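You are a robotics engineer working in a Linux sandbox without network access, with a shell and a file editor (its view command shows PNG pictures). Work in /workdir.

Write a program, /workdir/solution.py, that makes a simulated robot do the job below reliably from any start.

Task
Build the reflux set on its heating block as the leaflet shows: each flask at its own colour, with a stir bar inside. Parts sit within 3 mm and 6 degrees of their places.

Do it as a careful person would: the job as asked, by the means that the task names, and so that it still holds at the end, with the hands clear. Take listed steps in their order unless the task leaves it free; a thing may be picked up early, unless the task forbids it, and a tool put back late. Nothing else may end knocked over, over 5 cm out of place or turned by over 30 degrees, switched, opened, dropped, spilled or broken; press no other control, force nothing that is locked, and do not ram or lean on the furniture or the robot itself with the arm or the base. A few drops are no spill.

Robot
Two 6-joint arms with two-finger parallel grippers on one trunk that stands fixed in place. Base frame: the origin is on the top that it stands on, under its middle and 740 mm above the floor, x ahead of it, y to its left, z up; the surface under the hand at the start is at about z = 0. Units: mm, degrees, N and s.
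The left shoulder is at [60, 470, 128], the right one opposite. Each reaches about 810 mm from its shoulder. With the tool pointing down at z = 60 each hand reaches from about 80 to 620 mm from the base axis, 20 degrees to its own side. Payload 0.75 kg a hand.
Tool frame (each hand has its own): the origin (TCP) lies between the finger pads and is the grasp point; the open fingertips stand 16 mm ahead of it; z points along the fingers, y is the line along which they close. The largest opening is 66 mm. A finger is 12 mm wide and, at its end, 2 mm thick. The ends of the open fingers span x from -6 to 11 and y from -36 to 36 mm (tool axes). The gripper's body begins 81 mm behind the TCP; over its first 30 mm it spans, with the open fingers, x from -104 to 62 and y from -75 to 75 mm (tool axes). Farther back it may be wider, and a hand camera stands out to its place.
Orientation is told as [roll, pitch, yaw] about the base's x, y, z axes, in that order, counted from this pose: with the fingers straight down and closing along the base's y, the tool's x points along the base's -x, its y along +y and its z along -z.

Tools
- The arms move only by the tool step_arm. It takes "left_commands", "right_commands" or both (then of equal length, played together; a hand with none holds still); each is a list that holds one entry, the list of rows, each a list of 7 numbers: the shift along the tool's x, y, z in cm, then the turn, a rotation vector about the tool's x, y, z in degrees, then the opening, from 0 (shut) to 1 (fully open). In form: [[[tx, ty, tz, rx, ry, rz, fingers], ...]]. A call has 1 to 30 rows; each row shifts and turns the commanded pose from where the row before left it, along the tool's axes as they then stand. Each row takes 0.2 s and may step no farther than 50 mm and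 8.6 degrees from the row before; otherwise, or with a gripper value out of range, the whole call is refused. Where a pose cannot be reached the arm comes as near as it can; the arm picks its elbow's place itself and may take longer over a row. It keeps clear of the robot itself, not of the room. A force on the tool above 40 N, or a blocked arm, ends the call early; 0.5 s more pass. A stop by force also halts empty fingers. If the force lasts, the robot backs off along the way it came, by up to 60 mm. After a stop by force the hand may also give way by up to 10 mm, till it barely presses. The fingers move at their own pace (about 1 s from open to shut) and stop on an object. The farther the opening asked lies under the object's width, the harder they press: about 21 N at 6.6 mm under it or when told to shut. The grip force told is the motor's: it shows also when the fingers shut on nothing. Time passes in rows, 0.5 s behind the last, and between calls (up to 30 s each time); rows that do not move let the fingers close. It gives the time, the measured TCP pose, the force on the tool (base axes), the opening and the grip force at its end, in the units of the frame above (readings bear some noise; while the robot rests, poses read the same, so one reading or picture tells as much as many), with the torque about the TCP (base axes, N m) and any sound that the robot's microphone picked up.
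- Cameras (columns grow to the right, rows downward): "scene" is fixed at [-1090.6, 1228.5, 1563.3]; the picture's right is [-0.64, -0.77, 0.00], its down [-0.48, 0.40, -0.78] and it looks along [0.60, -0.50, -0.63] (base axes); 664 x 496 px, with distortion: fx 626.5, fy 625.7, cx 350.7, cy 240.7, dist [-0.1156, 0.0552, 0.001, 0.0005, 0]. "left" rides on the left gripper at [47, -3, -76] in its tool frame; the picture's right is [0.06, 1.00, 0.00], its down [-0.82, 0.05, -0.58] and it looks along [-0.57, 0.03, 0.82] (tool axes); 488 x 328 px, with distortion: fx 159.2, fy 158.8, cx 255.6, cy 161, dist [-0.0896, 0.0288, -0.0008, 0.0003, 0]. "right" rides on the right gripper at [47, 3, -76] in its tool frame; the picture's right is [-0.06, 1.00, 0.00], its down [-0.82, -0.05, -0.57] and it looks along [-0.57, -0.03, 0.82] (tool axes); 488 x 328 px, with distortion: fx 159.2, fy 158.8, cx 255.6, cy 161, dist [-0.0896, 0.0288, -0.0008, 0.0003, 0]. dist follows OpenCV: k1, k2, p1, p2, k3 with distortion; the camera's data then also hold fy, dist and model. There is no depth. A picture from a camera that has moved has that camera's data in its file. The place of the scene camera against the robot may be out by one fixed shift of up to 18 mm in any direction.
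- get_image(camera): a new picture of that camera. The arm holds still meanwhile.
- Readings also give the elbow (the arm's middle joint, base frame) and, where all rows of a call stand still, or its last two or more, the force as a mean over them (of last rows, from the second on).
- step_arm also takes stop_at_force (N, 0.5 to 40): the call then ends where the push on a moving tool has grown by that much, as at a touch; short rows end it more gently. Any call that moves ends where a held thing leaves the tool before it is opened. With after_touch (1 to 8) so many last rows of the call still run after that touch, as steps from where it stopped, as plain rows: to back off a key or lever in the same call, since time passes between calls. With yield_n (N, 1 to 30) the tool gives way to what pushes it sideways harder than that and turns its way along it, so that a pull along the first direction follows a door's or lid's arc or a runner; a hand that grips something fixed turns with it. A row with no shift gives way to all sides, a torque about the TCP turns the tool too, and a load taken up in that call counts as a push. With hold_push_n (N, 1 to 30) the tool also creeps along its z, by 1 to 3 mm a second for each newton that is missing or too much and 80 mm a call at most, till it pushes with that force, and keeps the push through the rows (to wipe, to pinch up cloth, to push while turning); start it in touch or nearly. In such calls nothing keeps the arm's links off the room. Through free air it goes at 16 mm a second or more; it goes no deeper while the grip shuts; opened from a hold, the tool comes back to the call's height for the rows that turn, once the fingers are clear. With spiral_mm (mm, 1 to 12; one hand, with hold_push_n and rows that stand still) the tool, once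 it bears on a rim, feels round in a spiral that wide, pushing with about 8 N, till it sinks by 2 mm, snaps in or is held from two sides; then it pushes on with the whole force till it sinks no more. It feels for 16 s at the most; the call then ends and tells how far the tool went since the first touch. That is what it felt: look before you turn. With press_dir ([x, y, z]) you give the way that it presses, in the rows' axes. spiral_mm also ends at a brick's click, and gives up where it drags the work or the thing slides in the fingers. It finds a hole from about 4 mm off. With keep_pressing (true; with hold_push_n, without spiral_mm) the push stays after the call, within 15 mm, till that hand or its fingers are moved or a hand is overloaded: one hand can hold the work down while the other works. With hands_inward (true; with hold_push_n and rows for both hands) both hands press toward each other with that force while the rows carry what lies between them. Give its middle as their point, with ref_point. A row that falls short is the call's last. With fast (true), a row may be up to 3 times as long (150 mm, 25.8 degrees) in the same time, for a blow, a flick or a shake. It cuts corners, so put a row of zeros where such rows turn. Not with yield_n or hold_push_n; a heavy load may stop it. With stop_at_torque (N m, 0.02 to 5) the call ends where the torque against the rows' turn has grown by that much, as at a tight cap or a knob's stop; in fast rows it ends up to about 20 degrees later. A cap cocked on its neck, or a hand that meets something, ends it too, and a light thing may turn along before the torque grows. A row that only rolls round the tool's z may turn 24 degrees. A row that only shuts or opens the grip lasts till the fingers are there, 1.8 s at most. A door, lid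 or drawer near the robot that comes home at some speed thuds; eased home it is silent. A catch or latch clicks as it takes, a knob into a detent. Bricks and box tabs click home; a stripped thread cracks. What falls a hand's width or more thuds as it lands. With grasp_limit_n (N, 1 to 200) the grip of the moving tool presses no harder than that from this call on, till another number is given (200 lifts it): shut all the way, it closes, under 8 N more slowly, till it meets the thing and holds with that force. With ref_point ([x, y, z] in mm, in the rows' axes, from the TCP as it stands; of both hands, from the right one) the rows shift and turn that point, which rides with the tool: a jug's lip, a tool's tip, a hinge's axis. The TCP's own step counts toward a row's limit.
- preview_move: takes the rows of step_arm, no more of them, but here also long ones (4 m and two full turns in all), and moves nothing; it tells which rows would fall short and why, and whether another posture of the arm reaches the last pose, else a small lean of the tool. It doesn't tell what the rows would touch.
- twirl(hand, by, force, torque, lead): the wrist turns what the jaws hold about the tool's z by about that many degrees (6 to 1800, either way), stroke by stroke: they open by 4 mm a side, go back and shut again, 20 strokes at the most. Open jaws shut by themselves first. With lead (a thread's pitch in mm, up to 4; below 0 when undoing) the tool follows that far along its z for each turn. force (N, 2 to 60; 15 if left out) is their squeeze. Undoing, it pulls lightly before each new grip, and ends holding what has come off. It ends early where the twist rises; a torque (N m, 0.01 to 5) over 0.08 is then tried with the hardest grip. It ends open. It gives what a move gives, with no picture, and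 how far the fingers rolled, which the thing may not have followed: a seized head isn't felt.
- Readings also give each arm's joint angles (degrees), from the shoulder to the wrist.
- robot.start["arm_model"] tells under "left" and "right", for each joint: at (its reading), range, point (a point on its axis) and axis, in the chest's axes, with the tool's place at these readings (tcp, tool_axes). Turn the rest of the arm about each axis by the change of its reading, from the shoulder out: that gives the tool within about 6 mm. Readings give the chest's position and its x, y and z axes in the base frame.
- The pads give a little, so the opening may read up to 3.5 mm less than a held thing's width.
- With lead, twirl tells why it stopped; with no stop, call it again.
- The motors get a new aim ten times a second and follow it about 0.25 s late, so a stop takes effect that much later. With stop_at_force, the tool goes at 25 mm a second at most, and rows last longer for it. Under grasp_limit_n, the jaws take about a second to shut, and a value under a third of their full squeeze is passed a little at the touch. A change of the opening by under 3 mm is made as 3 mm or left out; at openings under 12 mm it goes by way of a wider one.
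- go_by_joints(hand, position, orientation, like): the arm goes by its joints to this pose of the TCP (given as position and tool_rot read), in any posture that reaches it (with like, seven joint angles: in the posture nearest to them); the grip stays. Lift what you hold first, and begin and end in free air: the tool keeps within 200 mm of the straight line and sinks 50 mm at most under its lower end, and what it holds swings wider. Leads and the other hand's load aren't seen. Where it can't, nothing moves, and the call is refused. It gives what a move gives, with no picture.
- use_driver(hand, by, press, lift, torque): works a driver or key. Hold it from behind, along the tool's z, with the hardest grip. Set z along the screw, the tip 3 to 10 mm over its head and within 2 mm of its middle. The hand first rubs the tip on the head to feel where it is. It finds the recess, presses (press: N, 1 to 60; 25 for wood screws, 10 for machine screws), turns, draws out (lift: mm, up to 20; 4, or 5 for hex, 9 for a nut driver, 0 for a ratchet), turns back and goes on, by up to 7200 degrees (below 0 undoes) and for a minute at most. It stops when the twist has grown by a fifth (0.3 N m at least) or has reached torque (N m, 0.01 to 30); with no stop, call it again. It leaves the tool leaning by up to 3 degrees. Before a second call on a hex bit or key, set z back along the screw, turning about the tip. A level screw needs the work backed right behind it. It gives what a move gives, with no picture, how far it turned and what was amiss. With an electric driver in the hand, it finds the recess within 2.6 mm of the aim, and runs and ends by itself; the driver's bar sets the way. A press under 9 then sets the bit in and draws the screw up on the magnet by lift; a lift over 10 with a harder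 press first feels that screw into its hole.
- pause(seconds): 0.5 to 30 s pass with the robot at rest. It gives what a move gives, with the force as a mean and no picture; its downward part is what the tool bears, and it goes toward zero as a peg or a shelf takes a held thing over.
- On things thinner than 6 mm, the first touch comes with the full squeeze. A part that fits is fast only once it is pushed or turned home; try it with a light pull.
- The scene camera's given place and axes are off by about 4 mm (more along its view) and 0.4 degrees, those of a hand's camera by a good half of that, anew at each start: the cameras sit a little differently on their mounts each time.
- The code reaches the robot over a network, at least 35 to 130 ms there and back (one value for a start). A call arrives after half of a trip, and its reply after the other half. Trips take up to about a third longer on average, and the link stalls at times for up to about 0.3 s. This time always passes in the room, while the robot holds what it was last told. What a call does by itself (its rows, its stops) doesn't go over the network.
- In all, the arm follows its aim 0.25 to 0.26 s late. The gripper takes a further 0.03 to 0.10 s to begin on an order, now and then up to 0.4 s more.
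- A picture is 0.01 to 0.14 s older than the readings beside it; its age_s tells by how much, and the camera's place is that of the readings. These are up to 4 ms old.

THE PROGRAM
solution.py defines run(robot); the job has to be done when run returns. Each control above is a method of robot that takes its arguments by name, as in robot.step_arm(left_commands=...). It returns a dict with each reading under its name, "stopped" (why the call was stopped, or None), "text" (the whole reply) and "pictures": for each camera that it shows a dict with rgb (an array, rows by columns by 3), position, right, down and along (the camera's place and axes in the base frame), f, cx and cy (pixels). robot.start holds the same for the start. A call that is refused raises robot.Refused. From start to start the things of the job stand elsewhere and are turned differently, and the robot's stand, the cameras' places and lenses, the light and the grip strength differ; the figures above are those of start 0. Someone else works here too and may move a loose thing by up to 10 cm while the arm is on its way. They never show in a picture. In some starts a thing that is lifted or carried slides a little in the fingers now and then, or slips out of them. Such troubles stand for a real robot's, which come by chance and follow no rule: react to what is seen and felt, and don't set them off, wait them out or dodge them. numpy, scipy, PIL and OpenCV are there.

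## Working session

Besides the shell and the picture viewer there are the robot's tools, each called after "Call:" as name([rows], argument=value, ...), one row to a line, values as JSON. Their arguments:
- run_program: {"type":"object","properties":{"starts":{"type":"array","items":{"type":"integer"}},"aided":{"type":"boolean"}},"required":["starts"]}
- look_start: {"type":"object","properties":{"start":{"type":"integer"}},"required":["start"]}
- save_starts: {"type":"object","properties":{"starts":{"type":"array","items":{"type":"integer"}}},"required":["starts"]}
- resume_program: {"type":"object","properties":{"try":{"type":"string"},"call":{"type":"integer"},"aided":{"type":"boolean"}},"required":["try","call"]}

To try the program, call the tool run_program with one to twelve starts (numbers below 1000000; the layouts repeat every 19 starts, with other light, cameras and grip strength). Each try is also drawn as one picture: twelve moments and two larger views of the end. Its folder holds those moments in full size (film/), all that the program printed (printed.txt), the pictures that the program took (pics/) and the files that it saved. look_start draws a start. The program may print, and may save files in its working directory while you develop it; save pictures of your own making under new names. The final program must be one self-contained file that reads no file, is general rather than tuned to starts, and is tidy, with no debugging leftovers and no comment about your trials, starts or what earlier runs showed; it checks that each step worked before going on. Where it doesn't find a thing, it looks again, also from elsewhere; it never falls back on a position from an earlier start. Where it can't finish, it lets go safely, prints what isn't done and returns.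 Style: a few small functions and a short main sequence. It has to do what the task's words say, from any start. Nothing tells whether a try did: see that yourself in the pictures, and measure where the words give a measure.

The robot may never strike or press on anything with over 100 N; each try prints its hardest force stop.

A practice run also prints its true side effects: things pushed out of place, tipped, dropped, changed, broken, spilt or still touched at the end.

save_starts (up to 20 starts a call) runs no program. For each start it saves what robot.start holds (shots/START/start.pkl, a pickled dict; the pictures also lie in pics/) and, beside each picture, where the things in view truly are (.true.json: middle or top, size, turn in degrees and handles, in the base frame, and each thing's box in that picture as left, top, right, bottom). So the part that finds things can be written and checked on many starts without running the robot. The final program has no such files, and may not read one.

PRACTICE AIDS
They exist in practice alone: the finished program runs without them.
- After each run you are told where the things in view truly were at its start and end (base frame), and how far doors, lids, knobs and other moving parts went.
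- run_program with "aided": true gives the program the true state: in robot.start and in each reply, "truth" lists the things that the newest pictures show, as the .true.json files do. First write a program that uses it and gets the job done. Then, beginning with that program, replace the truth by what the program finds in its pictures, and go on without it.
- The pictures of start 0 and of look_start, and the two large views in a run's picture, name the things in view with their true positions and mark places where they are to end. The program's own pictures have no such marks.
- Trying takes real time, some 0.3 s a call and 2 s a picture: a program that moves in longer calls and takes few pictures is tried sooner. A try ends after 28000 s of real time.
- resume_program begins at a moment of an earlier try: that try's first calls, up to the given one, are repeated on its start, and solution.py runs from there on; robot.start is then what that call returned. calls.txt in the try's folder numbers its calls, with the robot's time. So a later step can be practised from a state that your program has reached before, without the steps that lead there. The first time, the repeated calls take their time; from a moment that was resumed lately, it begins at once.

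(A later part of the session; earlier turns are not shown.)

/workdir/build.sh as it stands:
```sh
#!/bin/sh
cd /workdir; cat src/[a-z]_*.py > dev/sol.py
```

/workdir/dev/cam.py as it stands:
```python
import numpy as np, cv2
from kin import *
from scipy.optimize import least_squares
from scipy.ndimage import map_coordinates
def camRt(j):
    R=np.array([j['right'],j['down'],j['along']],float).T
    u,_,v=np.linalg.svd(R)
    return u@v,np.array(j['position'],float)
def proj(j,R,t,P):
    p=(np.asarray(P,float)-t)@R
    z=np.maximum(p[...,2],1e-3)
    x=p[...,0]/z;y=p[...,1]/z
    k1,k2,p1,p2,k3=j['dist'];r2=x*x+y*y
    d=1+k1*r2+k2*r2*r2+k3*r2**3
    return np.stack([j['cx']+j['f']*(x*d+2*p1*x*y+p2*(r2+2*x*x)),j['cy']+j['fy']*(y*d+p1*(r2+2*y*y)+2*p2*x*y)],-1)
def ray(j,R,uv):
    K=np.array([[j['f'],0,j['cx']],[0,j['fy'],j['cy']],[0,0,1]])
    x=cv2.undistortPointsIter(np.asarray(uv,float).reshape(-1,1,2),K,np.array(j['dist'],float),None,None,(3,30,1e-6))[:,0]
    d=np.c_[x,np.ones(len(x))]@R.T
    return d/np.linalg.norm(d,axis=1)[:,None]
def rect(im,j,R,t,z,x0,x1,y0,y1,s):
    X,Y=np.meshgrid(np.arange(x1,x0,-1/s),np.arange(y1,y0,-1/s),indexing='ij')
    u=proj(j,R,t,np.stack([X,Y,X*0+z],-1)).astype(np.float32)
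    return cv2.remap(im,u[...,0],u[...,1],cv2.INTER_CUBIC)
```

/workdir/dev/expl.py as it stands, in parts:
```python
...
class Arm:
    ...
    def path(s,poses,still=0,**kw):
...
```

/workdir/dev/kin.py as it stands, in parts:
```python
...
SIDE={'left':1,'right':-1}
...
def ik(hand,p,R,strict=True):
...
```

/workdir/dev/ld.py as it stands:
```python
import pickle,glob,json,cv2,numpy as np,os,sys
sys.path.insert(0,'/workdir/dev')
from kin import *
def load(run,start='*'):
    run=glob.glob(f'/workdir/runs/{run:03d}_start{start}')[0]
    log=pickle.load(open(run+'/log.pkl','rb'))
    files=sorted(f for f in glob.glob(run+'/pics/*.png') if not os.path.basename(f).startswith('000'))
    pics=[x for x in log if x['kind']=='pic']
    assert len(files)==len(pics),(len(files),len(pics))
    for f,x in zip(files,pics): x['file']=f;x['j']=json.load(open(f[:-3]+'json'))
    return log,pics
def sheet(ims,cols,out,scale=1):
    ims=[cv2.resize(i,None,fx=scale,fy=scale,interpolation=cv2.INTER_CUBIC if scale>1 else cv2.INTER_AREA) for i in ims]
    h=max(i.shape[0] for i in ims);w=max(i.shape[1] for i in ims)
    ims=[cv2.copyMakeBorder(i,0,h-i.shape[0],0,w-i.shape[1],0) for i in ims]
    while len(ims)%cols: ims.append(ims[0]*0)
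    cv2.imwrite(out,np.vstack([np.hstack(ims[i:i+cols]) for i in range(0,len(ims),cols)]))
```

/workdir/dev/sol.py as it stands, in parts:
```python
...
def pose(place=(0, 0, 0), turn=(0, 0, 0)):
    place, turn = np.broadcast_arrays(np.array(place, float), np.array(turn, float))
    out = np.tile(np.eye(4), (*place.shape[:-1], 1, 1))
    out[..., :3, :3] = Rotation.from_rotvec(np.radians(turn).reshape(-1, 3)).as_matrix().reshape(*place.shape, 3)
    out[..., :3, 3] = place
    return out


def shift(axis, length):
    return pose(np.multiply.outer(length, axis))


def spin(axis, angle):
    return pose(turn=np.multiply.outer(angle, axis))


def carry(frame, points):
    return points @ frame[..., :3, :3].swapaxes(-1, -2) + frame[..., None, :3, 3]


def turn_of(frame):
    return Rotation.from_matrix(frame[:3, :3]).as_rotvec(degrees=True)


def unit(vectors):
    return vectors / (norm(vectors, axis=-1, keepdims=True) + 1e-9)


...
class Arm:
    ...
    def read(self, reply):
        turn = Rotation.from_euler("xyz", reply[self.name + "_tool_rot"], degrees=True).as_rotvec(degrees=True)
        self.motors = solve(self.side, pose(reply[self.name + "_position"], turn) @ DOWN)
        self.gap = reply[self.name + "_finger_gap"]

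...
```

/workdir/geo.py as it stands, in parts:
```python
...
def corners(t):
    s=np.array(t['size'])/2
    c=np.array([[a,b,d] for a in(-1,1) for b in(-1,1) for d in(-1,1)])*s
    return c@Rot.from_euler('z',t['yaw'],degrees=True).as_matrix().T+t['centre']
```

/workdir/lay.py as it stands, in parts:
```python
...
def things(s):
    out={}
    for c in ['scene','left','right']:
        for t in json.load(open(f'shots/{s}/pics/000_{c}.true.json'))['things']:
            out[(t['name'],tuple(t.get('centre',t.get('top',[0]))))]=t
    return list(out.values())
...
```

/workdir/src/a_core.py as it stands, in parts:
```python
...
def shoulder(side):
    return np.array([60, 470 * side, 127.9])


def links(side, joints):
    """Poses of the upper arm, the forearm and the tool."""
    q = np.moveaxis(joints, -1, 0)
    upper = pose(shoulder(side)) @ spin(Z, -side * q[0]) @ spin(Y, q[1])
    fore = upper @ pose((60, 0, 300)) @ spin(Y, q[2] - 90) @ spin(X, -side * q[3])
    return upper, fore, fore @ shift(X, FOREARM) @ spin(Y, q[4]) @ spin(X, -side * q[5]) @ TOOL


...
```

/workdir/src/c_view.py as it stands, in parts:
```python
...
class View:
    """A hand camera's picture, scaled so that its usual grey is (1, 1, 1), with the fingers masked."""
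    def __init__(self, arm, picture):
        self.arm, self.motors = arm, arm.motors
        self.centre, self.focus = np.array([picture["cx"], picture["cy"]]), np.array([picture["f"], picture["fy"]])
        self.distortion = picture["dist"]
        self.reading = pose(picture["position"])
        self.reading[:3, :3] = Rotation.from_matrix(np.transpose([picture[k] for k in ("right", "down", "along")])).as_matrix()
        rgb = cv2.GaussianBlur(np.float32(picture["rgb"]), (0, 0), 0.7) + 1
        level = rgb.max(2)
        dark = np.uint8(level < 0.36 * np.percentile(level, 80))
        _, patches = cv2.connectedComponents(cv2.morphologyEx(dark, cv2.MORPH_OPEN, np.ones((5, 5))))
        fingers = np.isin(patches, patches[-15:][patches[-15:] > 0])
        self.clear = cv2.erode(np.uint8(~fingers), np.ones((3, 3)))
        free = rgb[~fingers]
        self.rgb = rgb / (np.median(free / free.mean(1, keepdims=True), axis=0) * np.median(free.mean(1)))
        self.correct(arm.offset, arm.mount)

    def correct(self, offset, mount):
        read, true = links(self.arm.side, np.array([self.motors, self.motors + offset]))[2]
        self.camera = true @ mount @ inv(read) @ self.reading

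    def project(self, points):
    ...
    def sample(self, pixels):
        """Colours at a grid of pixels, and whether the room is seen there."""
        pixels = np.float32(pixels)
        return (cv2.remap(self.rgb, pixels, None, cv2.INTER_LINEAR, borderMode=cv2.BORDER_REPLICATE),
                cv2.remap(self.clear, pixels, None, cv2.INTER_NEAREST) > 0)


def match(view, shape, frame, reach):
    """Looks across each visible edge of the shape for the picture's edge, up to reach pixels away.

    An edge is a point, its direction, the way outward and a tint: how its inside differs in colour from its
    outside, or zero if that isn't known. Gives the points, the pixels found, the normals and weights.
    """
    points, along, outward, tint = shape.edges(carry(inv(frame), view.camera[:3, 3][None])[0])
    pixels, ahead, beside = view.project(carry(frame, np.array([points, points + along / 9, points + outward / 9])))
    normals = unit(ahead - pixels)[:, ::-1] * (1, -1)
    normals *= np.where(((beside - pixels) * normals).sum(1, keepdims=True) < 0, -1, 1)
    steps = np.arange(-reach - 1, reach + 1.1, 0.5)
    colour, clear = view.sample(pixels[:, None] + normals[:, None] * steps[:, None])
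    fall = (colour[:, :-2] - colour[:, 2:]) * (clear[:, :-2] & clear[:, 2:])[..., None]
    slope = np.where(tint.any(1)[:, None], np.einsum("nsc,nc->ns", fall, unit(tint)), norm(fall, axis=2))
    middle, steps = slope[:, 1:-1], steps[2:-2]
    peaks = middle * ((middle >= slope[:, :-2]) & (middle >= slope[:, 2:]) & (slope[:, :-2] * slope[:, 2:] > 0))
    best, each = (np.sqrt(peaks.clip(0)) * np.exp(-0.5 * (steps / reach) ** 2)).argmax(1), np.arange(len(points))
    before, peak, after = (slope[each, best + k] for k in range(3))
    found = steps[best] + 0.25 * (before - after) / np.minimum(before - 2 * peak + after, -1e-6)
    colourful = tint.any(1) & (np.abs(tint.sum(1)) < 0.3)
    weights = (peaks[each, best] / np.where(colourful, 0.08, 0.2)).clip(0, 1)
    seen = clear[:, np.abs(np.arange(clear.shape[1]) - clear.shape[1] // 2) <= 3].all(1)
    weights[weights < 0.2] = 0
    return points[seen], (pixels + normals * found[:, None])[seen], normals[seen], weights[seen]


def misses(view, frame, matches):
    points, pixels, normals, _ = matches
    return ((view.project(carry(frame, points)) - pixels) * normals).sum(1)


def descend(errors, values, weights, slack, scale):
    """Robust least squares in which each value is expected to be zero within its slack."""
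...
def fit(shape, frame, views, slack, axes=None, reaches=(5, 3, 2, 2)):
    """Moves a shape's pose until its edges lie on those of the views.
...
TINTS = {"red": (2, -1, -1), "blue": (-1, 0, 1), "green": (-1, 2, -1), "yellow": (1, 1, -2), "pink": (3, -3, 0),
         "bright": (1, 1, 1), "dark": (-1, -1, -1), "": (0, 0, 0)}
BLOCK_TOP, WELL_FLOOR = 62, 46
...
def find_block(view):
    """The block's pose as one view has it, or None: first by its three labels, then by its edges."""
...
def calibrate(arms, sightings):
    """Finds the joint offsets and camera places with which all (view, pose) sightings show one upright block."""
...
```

```bash
cd /workdir/src; python3 - <<'E'
s=open('c_view.py').read()
s=s.replace('''np.array([picture["cx"], picture["cy"]]), np.array''','''np.array([picture["cx"], picture["cy"]]) - 0.5, np.array''')
s=s.replace('"bright": (1, 1, 1), "dark": (-1, -1, -1), "": (0, 0, 0)}','"bright": (0.1, 0.1, 0.1), "dark": (-0.1, -0.1, -0.1), "plain": (0, 0, 0), "": (0, 0, 0)}')
s=s.replace('(np.abs(tint.sum(1)) < 0.3)','(np.abs(unit(tint).sum(1)) < 0.5)')
open('c_view.py','w').write(s)
E
cat > d_parts.py <<'E'


# ---------------------------------------------------------------- the parts

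class Shape:
    """A round part. Its profile runs from the foot round the outside as (z, radius, look of the stretch that
    begins there); a stretch whose look is "" gives no dependable edge."""

    def __init__(self, profile):
        self.corners = np.array([row[:2] for row in profile], float)
        self.looks = [row[2] for row in profile[:-1]]
        self.length = self.corners[:, 0].max()
        self.middle = self.length / 2 * Z

    def radius(self, z):
        outside = self.corners[:self.corners[:, 0].argmax() + 1]
        return np.interp(z, outside[:, 0], outside[:, 1], left=0, right=0)

    def edges(self, eye):
        """The outline and the rings that are seen from the eye."""
        rows, runs = [], unit(np.diff(self.corners, axis=0))
        far, bearing = np.hypot(eye[0], eye[1]) + 1e-6, np.arctan2(eye[1], eye[0])
        tints = np.array([TINTS[look] for look in self.looks], float)

        def add(z, r, angle, along, outward, tint):
            out = np.stack([np.cos(angle), np.sin(angle), 0 * angle], -1)
            along = np.cross(Z, out) if along is None else along[0] * Z + along[1] * out
            rows.append(np.array([z[:, None] * Z + r[:, None] * out, along, outward[0] * Z + outward[1] * out, tint + 0 * out]))

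        for k, (dz, dr) in enumerate(runs):
            count = int(norm(self.corners[k + 1] - self.corners[k]) / 2.5) + 1
            z, r = np.linspace(self.corners[k], self.corners[k + 1], 2 * count + 1)[1::2].T
            grazing = (r + dr * (eye[2] - z) / max(dz, 1e-6)) / far
            if self.looks[k] and dz > 0.1 and np.abs(grazing).max() < 0.95:
                for side in (1, -1):
                    add(z, r, bearing + side * np.arccos(grazing), (dz, dr), (-dr, dz), tints[k])
        for k in range(1, len(runs)):
            z, r = self.corners[k]
            angle = bearing + np.linspace(0, 2 * np.pi, int(2 * r) + 4, endpoint=False)
            below, above = (dz * (far * np.cos(angle - bearing) - r) > dr * (eye[2] - z) for dz, dr in runs[k - 1:k + 1])
            marked = below & above & (tints[k - 1] != tints[k]).any() & all(self.looks[k - 1:k + 1])
            for seen, outward, tint in ((below & ~above & bool(self.looks[k - 1]), runs[k - 1], tints[k - 1]),
                                        (above & ~below & bool(self.looks[k]), -runs[k], tints[k]),
                                        (marked, runs[k - 1] + runs[k], tints[k - 1] - tints[k])):
                add(np.full(seen.sum(), z), np.full(seen.sum(), r), angle[seen], None, outward, tint)
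        rows = np.concatenate(rows, axis=1)
        sight = rows[0][:, None] + unit(eye - rows[0])[:, None] * np.arange(2, 80, 2)[:, None]
        return rows[:, ~(norm(sight[..., :2], axis=-1) < self.radius(sight[..., 2]) - 0.3).any(1)]


def flask(colour):
    return Shape([(0, 0, ""), (0, 17, ""), (5, 21, ""), (10, 21, "plain"), (20, 17.5, colour), (34.5, 12.5, "plain"),
                  (45, 9.3, "plain"), (68, 9.6, "bright"), (68, 7.2, "dark"), (50, 6.3, "")])


CONDENSER = Shape([(0, 0, "plain"), (0, 6.2, "plain"), (20, 7.2, ""), (20, 10.5, "blue"), (27, 10.5, "plain"), (27.1, 10.5, ""), (28, 14, ""),
                   (93, 14, ""), (98, 9.7, "plain"), (120, 9.7, "bright"), (120, 7.2, "dark"), (102, 6.3, "")])
TUBE = Shape([(0, 0, "plain"), (0, 6.2, "plain"), (19, 7.2, ""), (20, 9.5, "plain"), (21, 9.5, "pink"), (52, 9.5, "plain"), (53, 9.5, ""), (55, 11, "plain"),
              (61, 3.7, "plain"), (68, 3.7, "plain"), (68, 0, "")])
THERMOMETER = Shape([(0, 0, "plain"), (0, 1.5, "plain"), (25, 1.5, "yellow"), (25, 7, "yellow"), (51, 7, "yellow"), (51, 14, "yellow"),
                     (61, 14, "yellow"), (61, 12, "plain"), (61, 0, "")])
BAR = Shape([(0, 0, "bright"), (0.3, 1.55, "bright"), (1.2, 2.85, "bright"), (2.5, 3.7, "bright"), (4, 4, "bright"),
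             (21, 4, "bright"), (22.5, 3.7, "bright"), (23.8, 2.85, "bright"), (24.7, 1.55, "bright"), (25, 0, "")])
E
../build.sh; cd ../dev; cat > dv.py <<'E'
from ld import load,sheet,glob,pickle,json,os,ik,SIDE
import sol,time
from sol import *
np.set_printoptions(precision=2,suppress=True,linewidth=190)
class FA:
    def __init__(s,h): s.name=h;s.side=SIDE[h];s.offset=np.zeros(6);s.mount=np.eye(4)
def oldview(A,x):
    h=x['cam'];A[h].motors=ik(h,x['p'],x['R'],False);return View(A[h],{**x['j'],'rgb':cv2.imread(x['file'])[...,::-1]})
def overlay(v,shape,T,sc=6,pad=12,found=True,size=None):
    P,u,n,w=match(v,shape,T,2);E=v.project(carry(T,shape.edges(carry(inv(T),v.camera[:3,3][None])[0])[0]))
    c=v.project(carry(T,np.array([shape.middle*0,shape.middle*2])));E=np.r_[E,c];E=E[(E>-999).all(1)]
    if not len(E): return np.zeros((8,8,3),np.uint8)
    lo=np.clip(E.min(0)-pad,0,[480,320]).astype(int);hi=np.clip(E.max(0)+pad,lo+8,[488,328]).astype(int)
    if size: sc=size/max(hi-lo)
    im=np.uint8(np.clip(v.rgb[lo[1]:hi[1],lo[0]:hi[0],::-1]*125,0,255));o=cv2.resize(im,None,fx=sc,fy=sc,interpolation=cv2.INTER_CUBIC)
    if len(P) and found is not None:
      for a,b,ww in zip(v.project(carry(T,P)),u,w):
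        f=lambda a:tuple(((a-lo+.5)*sc*8-4).astype(int))
        cv2.circle(o,f(a),9,(0,255,0) if ww>0 else (0,0,255),-1,cv2.LINE_AA,3)
        if ww>0 and found: cv2.line(o,f(a),f(b),(0,255,255),1,cv2.LINE_AA,3)
    return o[::-1,::-1]
E
cat > t.py <<'E'
from dv import *
log,pics=load(5,3);A={h:FA(h) for h in SIDE}
S=[(v,find_block(v)) for v in [oldview(A,x) for x in pics if x['cam']!='scene']];S=[s for s in S if s[1] is not None]
B=calibrate(list(A.values()),S)
for a in A.values(): print('    ',a.offset,a.mount[:3,3],turn_of(a.mount))
pickle.dump((B,{h:(a.offset,a.mount) for h,a in A.items()}),open('cal3.pkl','wb'))
E
python3 t.py; cat > t.py <<'E'
from dv import *
B,C=pickle.load(open('cal3.pkl','rb'));A={h:FA(h) for h in SIDE}
for h in A: A[h].offset,A[h].mount=C[h]
log,pics=load(7);V=[oldview(A,x) for x in pics]
lie=lambda c,yaw,tilt,L:pose(c)@spin(Z,yaw+90)@spin(Y,tilt)@shift(Z,-L/2)
ims=[]
for sh,T,idx in[(flask('blue'),pose((375,370,0)),range(10,14)),(TUBE,pose((352,-327,0)),range(16,20)),(CONDENSER,pose((362,-244,10)),range(21,25)),(THERMOMETER,lie((198,-103,9),-85,-77,61),(25,26)),(BAR,lie((202,231,4),25,90,25),(14,15))]:
    T2,q=fit(sh,T,[V[i] for i in idx],(5,5,5,3,3,3));print(T2[:3,3]-T[:3,3],T2[:3,2],q)
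    ims+=[overlay(V[i],sh,T2,size=440) for i in idx]
sheet(ims,4,'../v/a.png')
E
rm -f ../v/*; python3 t.py
```

```text
     [-0.36  0.44 -0.21  2.61 -0.98  0.02] [ 0.73 -1.2   0.54] [ 0.05 -0.05 -0.  ]
     [-0.    0.44 -0.35 -2.09  1.94  1.59] [ 0.22 -1.25 -1.43] [-0.11  0.11  0.01]
[ 2.95 -5.74 -0.68] [0.   0.03 1.  ] 0.3988549618320611
[-0.15 -3.15 -0.65] [-0.03  0.    1.  ] 0.27764127764127766
[-2.4   0.95 -0.57] [ 0.02 -0.02  1.  ] 0.2206405693950178
[-1.72 -2.   -2.54] [-0.96 -0.15  0.24] 0.6637931034482759
[ 2.46 -5.33 -0.59] [-0.41  0.91 -0.  ] 0.9117647058823529
```

View /workdir/v/a.png

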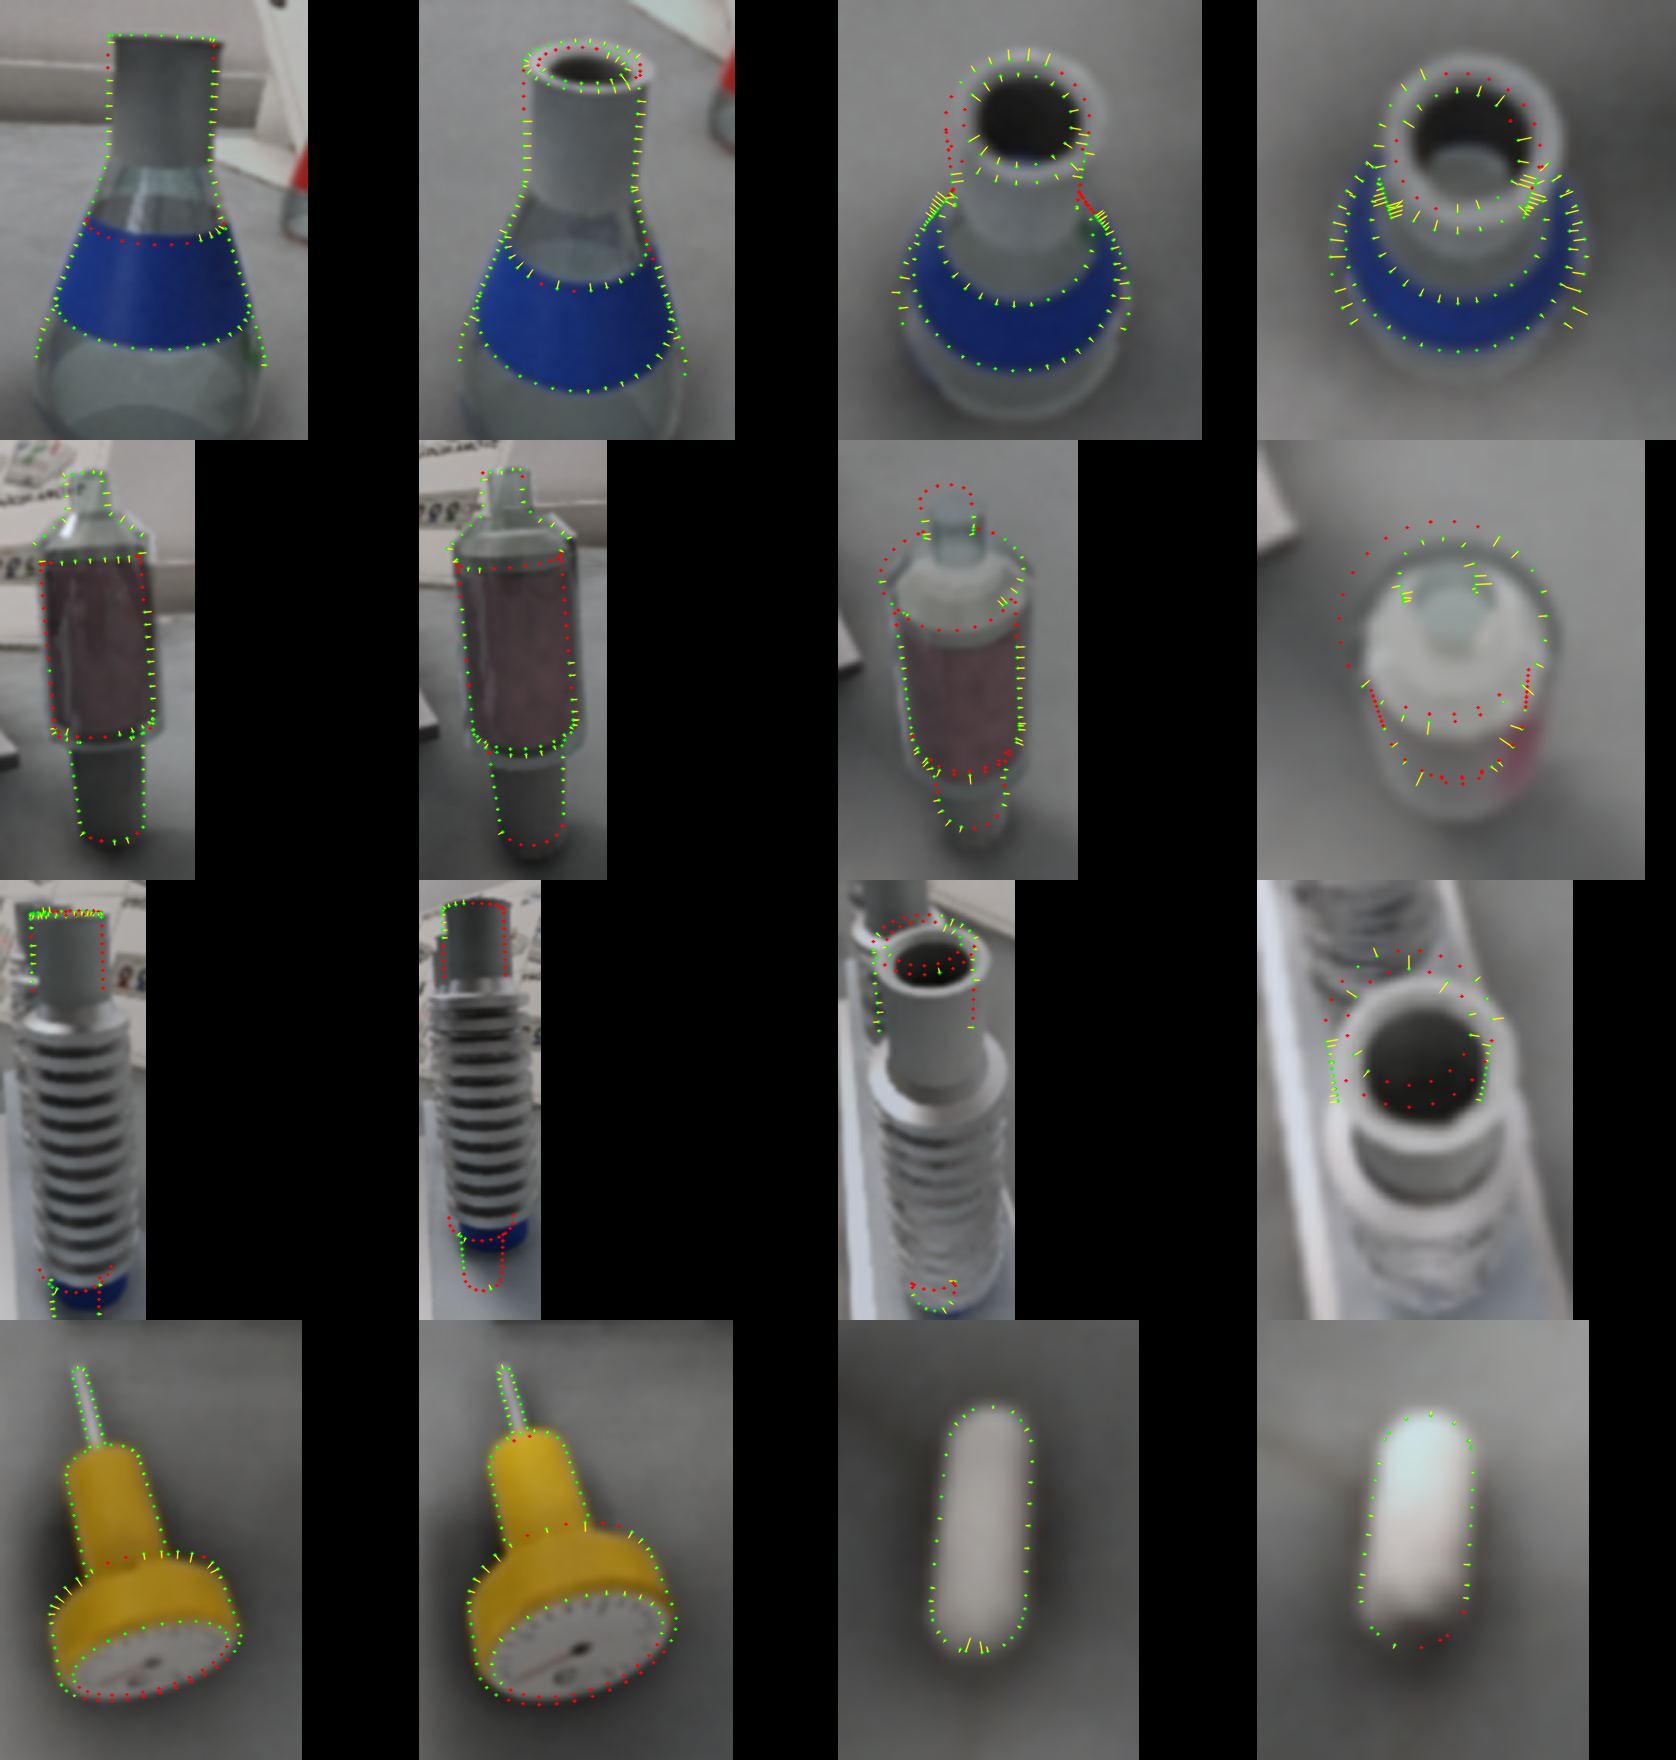

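```bash
cd /workdir/dev; cat > t.py <<'E'
from dv import *
sys=__import__('sys');sys.path.insert(0,'..');os.chdir('..');import lay
lie=lambda c,yaw,tilt,L:pose(c)@spin(Z,yaw+90)@spin(Y,tilt)@shift(Z,-L/2)
for run,s in((5,3),(5,9),(5,12),(3,1)):
  log,pics=load(run,s)
  for h in SIDE:
    A={h:FA(h) for h in SIDE}
    V=[oldview(A,x) for x in pics if x['cam']==h];S=[(v,find_block(v)) for v in V];S=[x for x in S if x[1] is not None]
    B=calibrate(list(A.values()),S);a=A[h]
    for v in V: v.correct(a.offset,a.mount)
    print(s,h,B[:2,3],turn_of(B)[2:],a.offset,a.mount[:3,3])
    for t in lay.things(s):
        n=t['name'];c=np.array(t['centre'])
        if 'flask' in n: sh,T=flask(n.split('-')[0]),pose(c-34*Z)
        elif 'thermo' in n and t['tilt']>70: sh,T=THERMOMETER,lie(c,t['yaw'],-77,61)
        elif 'short' in n: sh,T=BAR,lie(c,t['yaw'],90,25)
        else: continue
        W=[v for v in V if v.sample(v.project(c[None,None]))[1][0,0] and norm(v.camera[:3,3]-c)<380][:12]
        if len(W)<4: continue
        T2,q=fit(sh,T,W,(15,15,5,1,1,3),reaches=(6,6,5,4,3,2,2))
        if q>.45: print('     %-14s'%n[:14],c,len(W),carry(T2,sh.middle[None])[0]-c,'%.2f'%q)
E
python3 t.py
```

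```text
3 left [307.79 105.2 ] [-0.81] [-0.02  0.48 -0.25  2.63 -0.99  0.08] [ 0.81 -1.19  0.51]
     red-banded fla [451. 269.  34.] 10 [ 2.05 -8.53 -1.98] 0.73
     short stir bar [137. 324.   4.] 5 [ 2.34 -3.89  0.43] 0.97
     blue-banded fl [375. 370.  34.] 4 [ 3.43 -8.38 -1.33] 0.67
     short stir bar [388. 234.   4.] 12 [ 1.78 -7.1  -2.25] 0.70
     green-banded f [372. 300.  34.] 11 [ 2.25 -8.18 -1.53] 0.69
     short stir bar [202. 231.   4.] 12 [ 1.04 -4.84  0.54] 0.95
     dial thermomet [ 198. -103.    9.] 5 [-4.04 -5.21  1.34] 0.70
3 right [309.74 107.51] [-0.63] [ 0.02  0.42 -0.35 -2.08  1.91  1.61] [ 0.2  -1.26 -1.06]
     red-banded fla [451. 269.  34.] 5 [ 3.5  -6.8  -0.36] 0.73
     short stir bar [388. 234.   4.] 9 [ 3.36 -4.21 -1.39] 0.53
     green-banded f [372. 300.  34.] 7 [ 3.86 -5.69 -0.89] 0.73
     short stir bar [202. 231.   4.] 6 [ 2.81 -2.16 -0.96] 0.84
     dial thermomet [ 198. -103.    9.] 11 [-1.62 -3.34 -0.39] 0.77
9 left [259.33  67.66] [0.82] [ 0.02  0.    0.52 -2.8   0.3   0.75] [ 2.59  0.61 -1.42]
     red-banded fla [322. 360.  34.] 7 [-2.93  6.15 -0.66] 0.65
     short stir bar [298. 294.   4.] 12 [-1.16  6.9  -0.34] 0.90
     green-banded f [360. 234.  34.] 12 [-0.95  7.67 -1.88] 0.62
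     short stir bar [301. 230.   4.] 12 [-0.79  5.85 -0.2 ] 0.87
9 right [260.22  60.87] [-0.32] [-0.01  0.23  0.35 -1.12 -0.38  0.72] [-0.59 -0.25  3.47]
     green-banded f [360. 234.  34.] 7 [ 2.74 -1.5  -0.57] 0.73
     short stir bar [301. 230.   4.] 8 [ 3.15 -1.4  -0.77] 0.53
12 left [313.28 111.56] [0.19] [ 0.01  0.46 -0.24 -0.48 -0.94  1.83] [ 2.81  1.25 -3.53]
     red-banded fla [347. 339.  34.] 12 [ 4.88 -0.59 -1.07] 0.63
     short stir bar [114. 305.   4.] 5 [ 4.58 -0.65  0.36] 0.93
     green-banded f [426. 206.  34.] 12 [ 4.16 -0.75 -0.96] 0.69
     short stir bar [ 99. 207.   4.] 7 [ 4.91 -0.9   0.69] 0.87
12 right [315.22 110.33] [-0.09] [ 0.03  0.03 -0.27 -0.51 -1.41  4.08] [-1.32  1.77  0.37]
     red-banded fla [347. 339.  34.] 4 [ 8.48 -1.96 -1.19] 0.65
     green-banded f [426. 206.  34.] 11 [ 7.11 -2.45 -0.55] 0.61
     short stir bar [ 99. 207.   4.] 4 [ 7.12 -0.45 -2.16] 0.79
1 left [220.6   66.59] [0.8] [ 0.02  0.31 -0.41 -2.91 -1.36 -1.21] [-1.77 -2.25  2.54]
     red-banded fla [291. 271.  34.] 12 [10.27  4.9   0.92] 0.65
     green-banded f [395. 138.  34.] 12 [10.93  6.45  1.31] 0.66
1 right [202.14  65.32] [0.64] [-0.   -0.05 -0.05  1.87  0.13  3.11] [ 2.5  -1.47 -2.63]
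     red-banded fla [291. 271.  34.] 11 [-7.72  2.85 -0.39] 0.68
     green-banded f [395. 138.  34.] 12 [-7.    4.93 -0.81] 0.66
     dial thermomet [ 387. -105.    8.] 12 [-4.25  5.87  0.29] 0.69
```

```bash
cd /workdir/dev; python3 - <<'E'
import json
for s in (0,19,38,1,20,39):
    print(s,[t['centre'] for t in json.load(open(f'../shots/{s}/pics/000_scene.true.json'))['things'] if t['name']=='condenser stand'])
E
cat > t.py <<'E'
from dv import *
def links2(side,q,g):
    upper = pose(shoulder(side)+g[:3],[g[3],g[4],0]) @ spin(Z, -side * q[0]) @ spin(Y, q[1])
    fore = upper @ pose((60, 0, 300+g[5])) @ spin(Y, q[2] - 90) @ spin(X, -side * q[3])
    return fore @ shift(X, FOREARM+g[6]) @ spin(Y, q[4]) @ spin(X, -side * q[5]) @ TOOL
for run,s in((5,3),(5,9),(5,12),(3,1)):
    log,pics=load(run,s)
    A={h:FA(h) for h in SIDE}
    V=[oldview(A,x) for x in pics if x['cam']!='scene'];S=[(v,find_block(v)) for v in V];V=[x[0] for x in S if x[1] is not None];S=[x for x in S if x[1] is not None]
    B=calibrate(list(A.values()),S);found=[match(v,BLOCK,B,2) for v in V];W=np.concatenate([m[3] for m in found])
    for v in V: v.rel=inv(links(v.arm.side,v.motors)[2])@v.reading
    def err(x):
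        b=pose((x[0],x[1],0))@B@spin(Z,x[2]);r=[]
        for v,m in zip(V,found):
            o=x[3:22] if v.arm.side>0 else x[22:]
            v.camera=links2(v.arm.side,v.motors+o[:6],o[12:])@pose(o[6:9],o[9:12])@v.rel;r.append(misses(v,b,m))
        return np.concatenate(r)
    x0=np.r_[0,0,0,np.concatenate([np.r_[a.offset,a.mount[:3,3],turn_of(a.mount),np.zeros(7)] for a in A.values()])]
    for nm,ex in[('none',[1e-3]*7),('xy',[5,5]+[1e-3]*5),('xyz',[5,5,3]+[1e-3]*4),('xyz tilt',[5,5,3,.3,.3,1e-3,1e-3]),('all',[5,5,3,.3,.3,2,2])]:
        x=descend(err,x0,W/2,[50,50,10]+2*([.6,.6,.6,3,2,3,3,3,3,.2,.2,.2]+ex),.4);r=err(x)
        print(s,'%-9s'%nm,'%.1f'%(W*np.log1p((r/.4)**2)).sum(),x[3:6],x[15:22],'|',x[22:25],x[34:])
E
python3 t.py
```

```text
0 [[382.0, -255.0, 15.0]]
19 [[382.0, -255.0, 15.0]]
38 [[382.0, -255.0, 15.0]]
1 [[288.0, -204.0, 15.0]]
20 [[288.0, -204.0, 15.0]]
39 [[288.0, -204.0, 15.0]]
3 none      4527.3 [-0.36  0.44 -0.21] [ 0.  0.  0.  0. -0. -0. -0.] | [-0.    0.44 -0.35] [-0. -0. -0. -0. -0. -0.  0.]
3 xy        4378.8 [-0.17  0.48 -0.25] [ 0.68  0.75  0.    0.   -0.    0.   -0.  ] | [-0.02  0.42 -0.35] [-0.67 -0.72 -0.   -0.   -0.    0.    0.  ]
3 xyz       4351.7 [-0.17  0.54 -0.24] [ 0.67  0.72  0.51  0.   -0.    0.   -0.  ] | [-0.02  0.34 -0.35] [-0.66 -0.7  -0.91 -0.   -0.    0.    0.  ]
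3 xyz tilt  4005.9 [-0.14  0.58 -0.21] [ 0.53  0.6  -0.24  0.15 -0.49  0.   -0.  ] | [-0.02  0.21 -0.34] [-0.52 -0.58 -1.05 -0.14 -0.07  0.    0.  ]
3 all       3917.7 [-0.16  0.58 -0.24] [ 0.62  1.25 -0.15  0.18 -0.48  0.26  0.15] | [-0.01  0.38 -0.37] [-0.61 -1.23 -0.42 -0.04 -0.1   0.3   0.96]
9 none      5290.5 [0.87 0.07 0.39] [-0. -0. -0.  0. -0.  0.  0.] | [0.68 0.24 0.3 ] [ 0.  0.  0. -0. -0.  0.  0.]
9 xy        4581.3 [0.62 0.01 0.5 ] [-0.16 -1.3  -0.    0.    0.   -0.    0.  ] | [0.56 0.23 0.36] [ 0.13  1.33  0.   -0.   -0.   -0.   -0.  ]
9 xyz       4481.3 [ 0.61 -0.11  0.48] [-0.13 -1.37 -1.06  0.   -0.   -0.    0.  ] | [0.56 0.36 0.37] [ 0.11  1.38  1.42 -0.   -0.   -0.    0.  ]
9 xyz tilt  4021.7 [ 0.6  -0.42  0.51] [ 0.02 -1.55 -0.29  0.34  0.1  -0.    0.  ] | [0.59 0.36 0.4 ] [-0.05  1.57  0.35 -0.04 -0.49 -0.    0.  ]
9 all       3998.8 [ 0.6  -0.34  0.54] [-0.01 -1.33 -0.17  0.25  0.04 -0.1   0.61] | [0.58 0.4  0.39] [-0.02  1.35  0.4  -0.01 -0.51  0.01  0.26]
12 none      4508.6 [ 0.06  0.46 -0.24] [ 0.  0. -0.  0. -0. -0.  0.] | [ 0.25  0.03 -0.28] [-0. -0. -0.  0.  0. -0.  0.]
12 xy        4508.4 [ 0.11  0.46 -0.24] [ 0.39  0.01 -0.    0.   -0.   -0.    0.  ] | [ 0.21  0.03 -0.28] [-0.38 -0.02 -0.    0.    0.   -0.    0.  ]
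12 xyz       4329.1 [ 0.1   0.34 -0.27] [ 0.39 -0.01 -1.05  0.   -0.   -0.    0.  ] | [ 0.2  -0.19 -0.35] [-0.38  0.   -2.89  0.    0.   -0.   -0.  ]
12 xyz tilt  3909.1 [ 0.13  0.15 -0.24] [ 0.29 -0.15 -1.27  0.3  -0.19 -0.    0.  ] | [ 0.18 -0.15 -0.34] [-0.28  0.14 -2.11  0.1   0.31 -0.   -0.  ]
12 all       3891.7 [ 0.14  0.21 -0.25] [ 0.18 -0.28 -1.14  0.27 -0.22  0.1   0.36] | [ 0.16 -0.2  -0.31] [-0.18  0.27 -2.21  0.09  0.32 -0.29 -0.3 ]
1 none      4781.1 [ 1.29  0.32 -0.44] [-0. -0. -0. -0.  0. -0.  0.] | [-1.02 -0.06 -0.05] [ 0.  0. -0.  0.  0.  0.  0.]
1 xy        4758.6 [ 0.66  0.31 -0.41] [-4.78 -0.35 -0.   -0.    0.   -0.    0.  ] | [-0.48 -0.05 -0.05] [ 4.78  0.33 -0.    0.    0.   -0.    0.  ]
1 xyz       4654.0 [ 0.66  0.08 -0.4 ] [-4.74 -0.48 -1.88 -0.    0.   -0.    0.  ] | [-0.47 -0.16 -0.06] [ 4.75  0.46 -1.09  0.    0.    0.    0.  ]
1 xyz tilt  4464.8 [ 0.64 -0.21 -0.38] [-4.64 -0.59 -1.31  0.18  0.43 -0.    0.  ] | [-0.46 -0.12 -0.06] [ 4.65  0.56 -1.    0.05  0.08  0.    0.  ]
1 all       4464.2 [ 0.64 -0.19 -0.36] [-4.62 -0.44 -1.23  0.15  0.42 -0.1   0.16] | [-0.46 -0.1  -0.06] [ 4.63  0.41 -1.02  0.06  0.07  0.16  0.19]
```

```bash
cd /workdir
cd dev; cat > t.py <<'E'
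from ld import *
from cam import *
ims=[]
for s in (2,4,6,7,9,13):
    j=json.load(open(f'../shots/{s}/pics/000_scene.json'));R,t=camRt(j);im=cv2.imread(f'../shots/{s}/pics/000_scene.png')
    c=proj(j,R,t,[200,0,200.]);sc=2
    o=cv2.resize(im,None,fx=sc,fy=sc,interpolation=cv2.INTER_CUBIC)
    for z in range(0,900,100):
        u=proj(j,R,t,[0,0,z])*sc;cv2.circle(o,tuple(u.astype(int)),2,(0,0,255),-1)
    x,y=np.clip((c*sc).astype(int)-[300,280],0,[o.shape[1]-600,o.shape[0]-560]);ims.append(o[y:y+560,x:x+600])
sheet(ims,3,'../v/a.png')
E
rm -f ../v/*; python3 t.py
```

```text
(no output)
```

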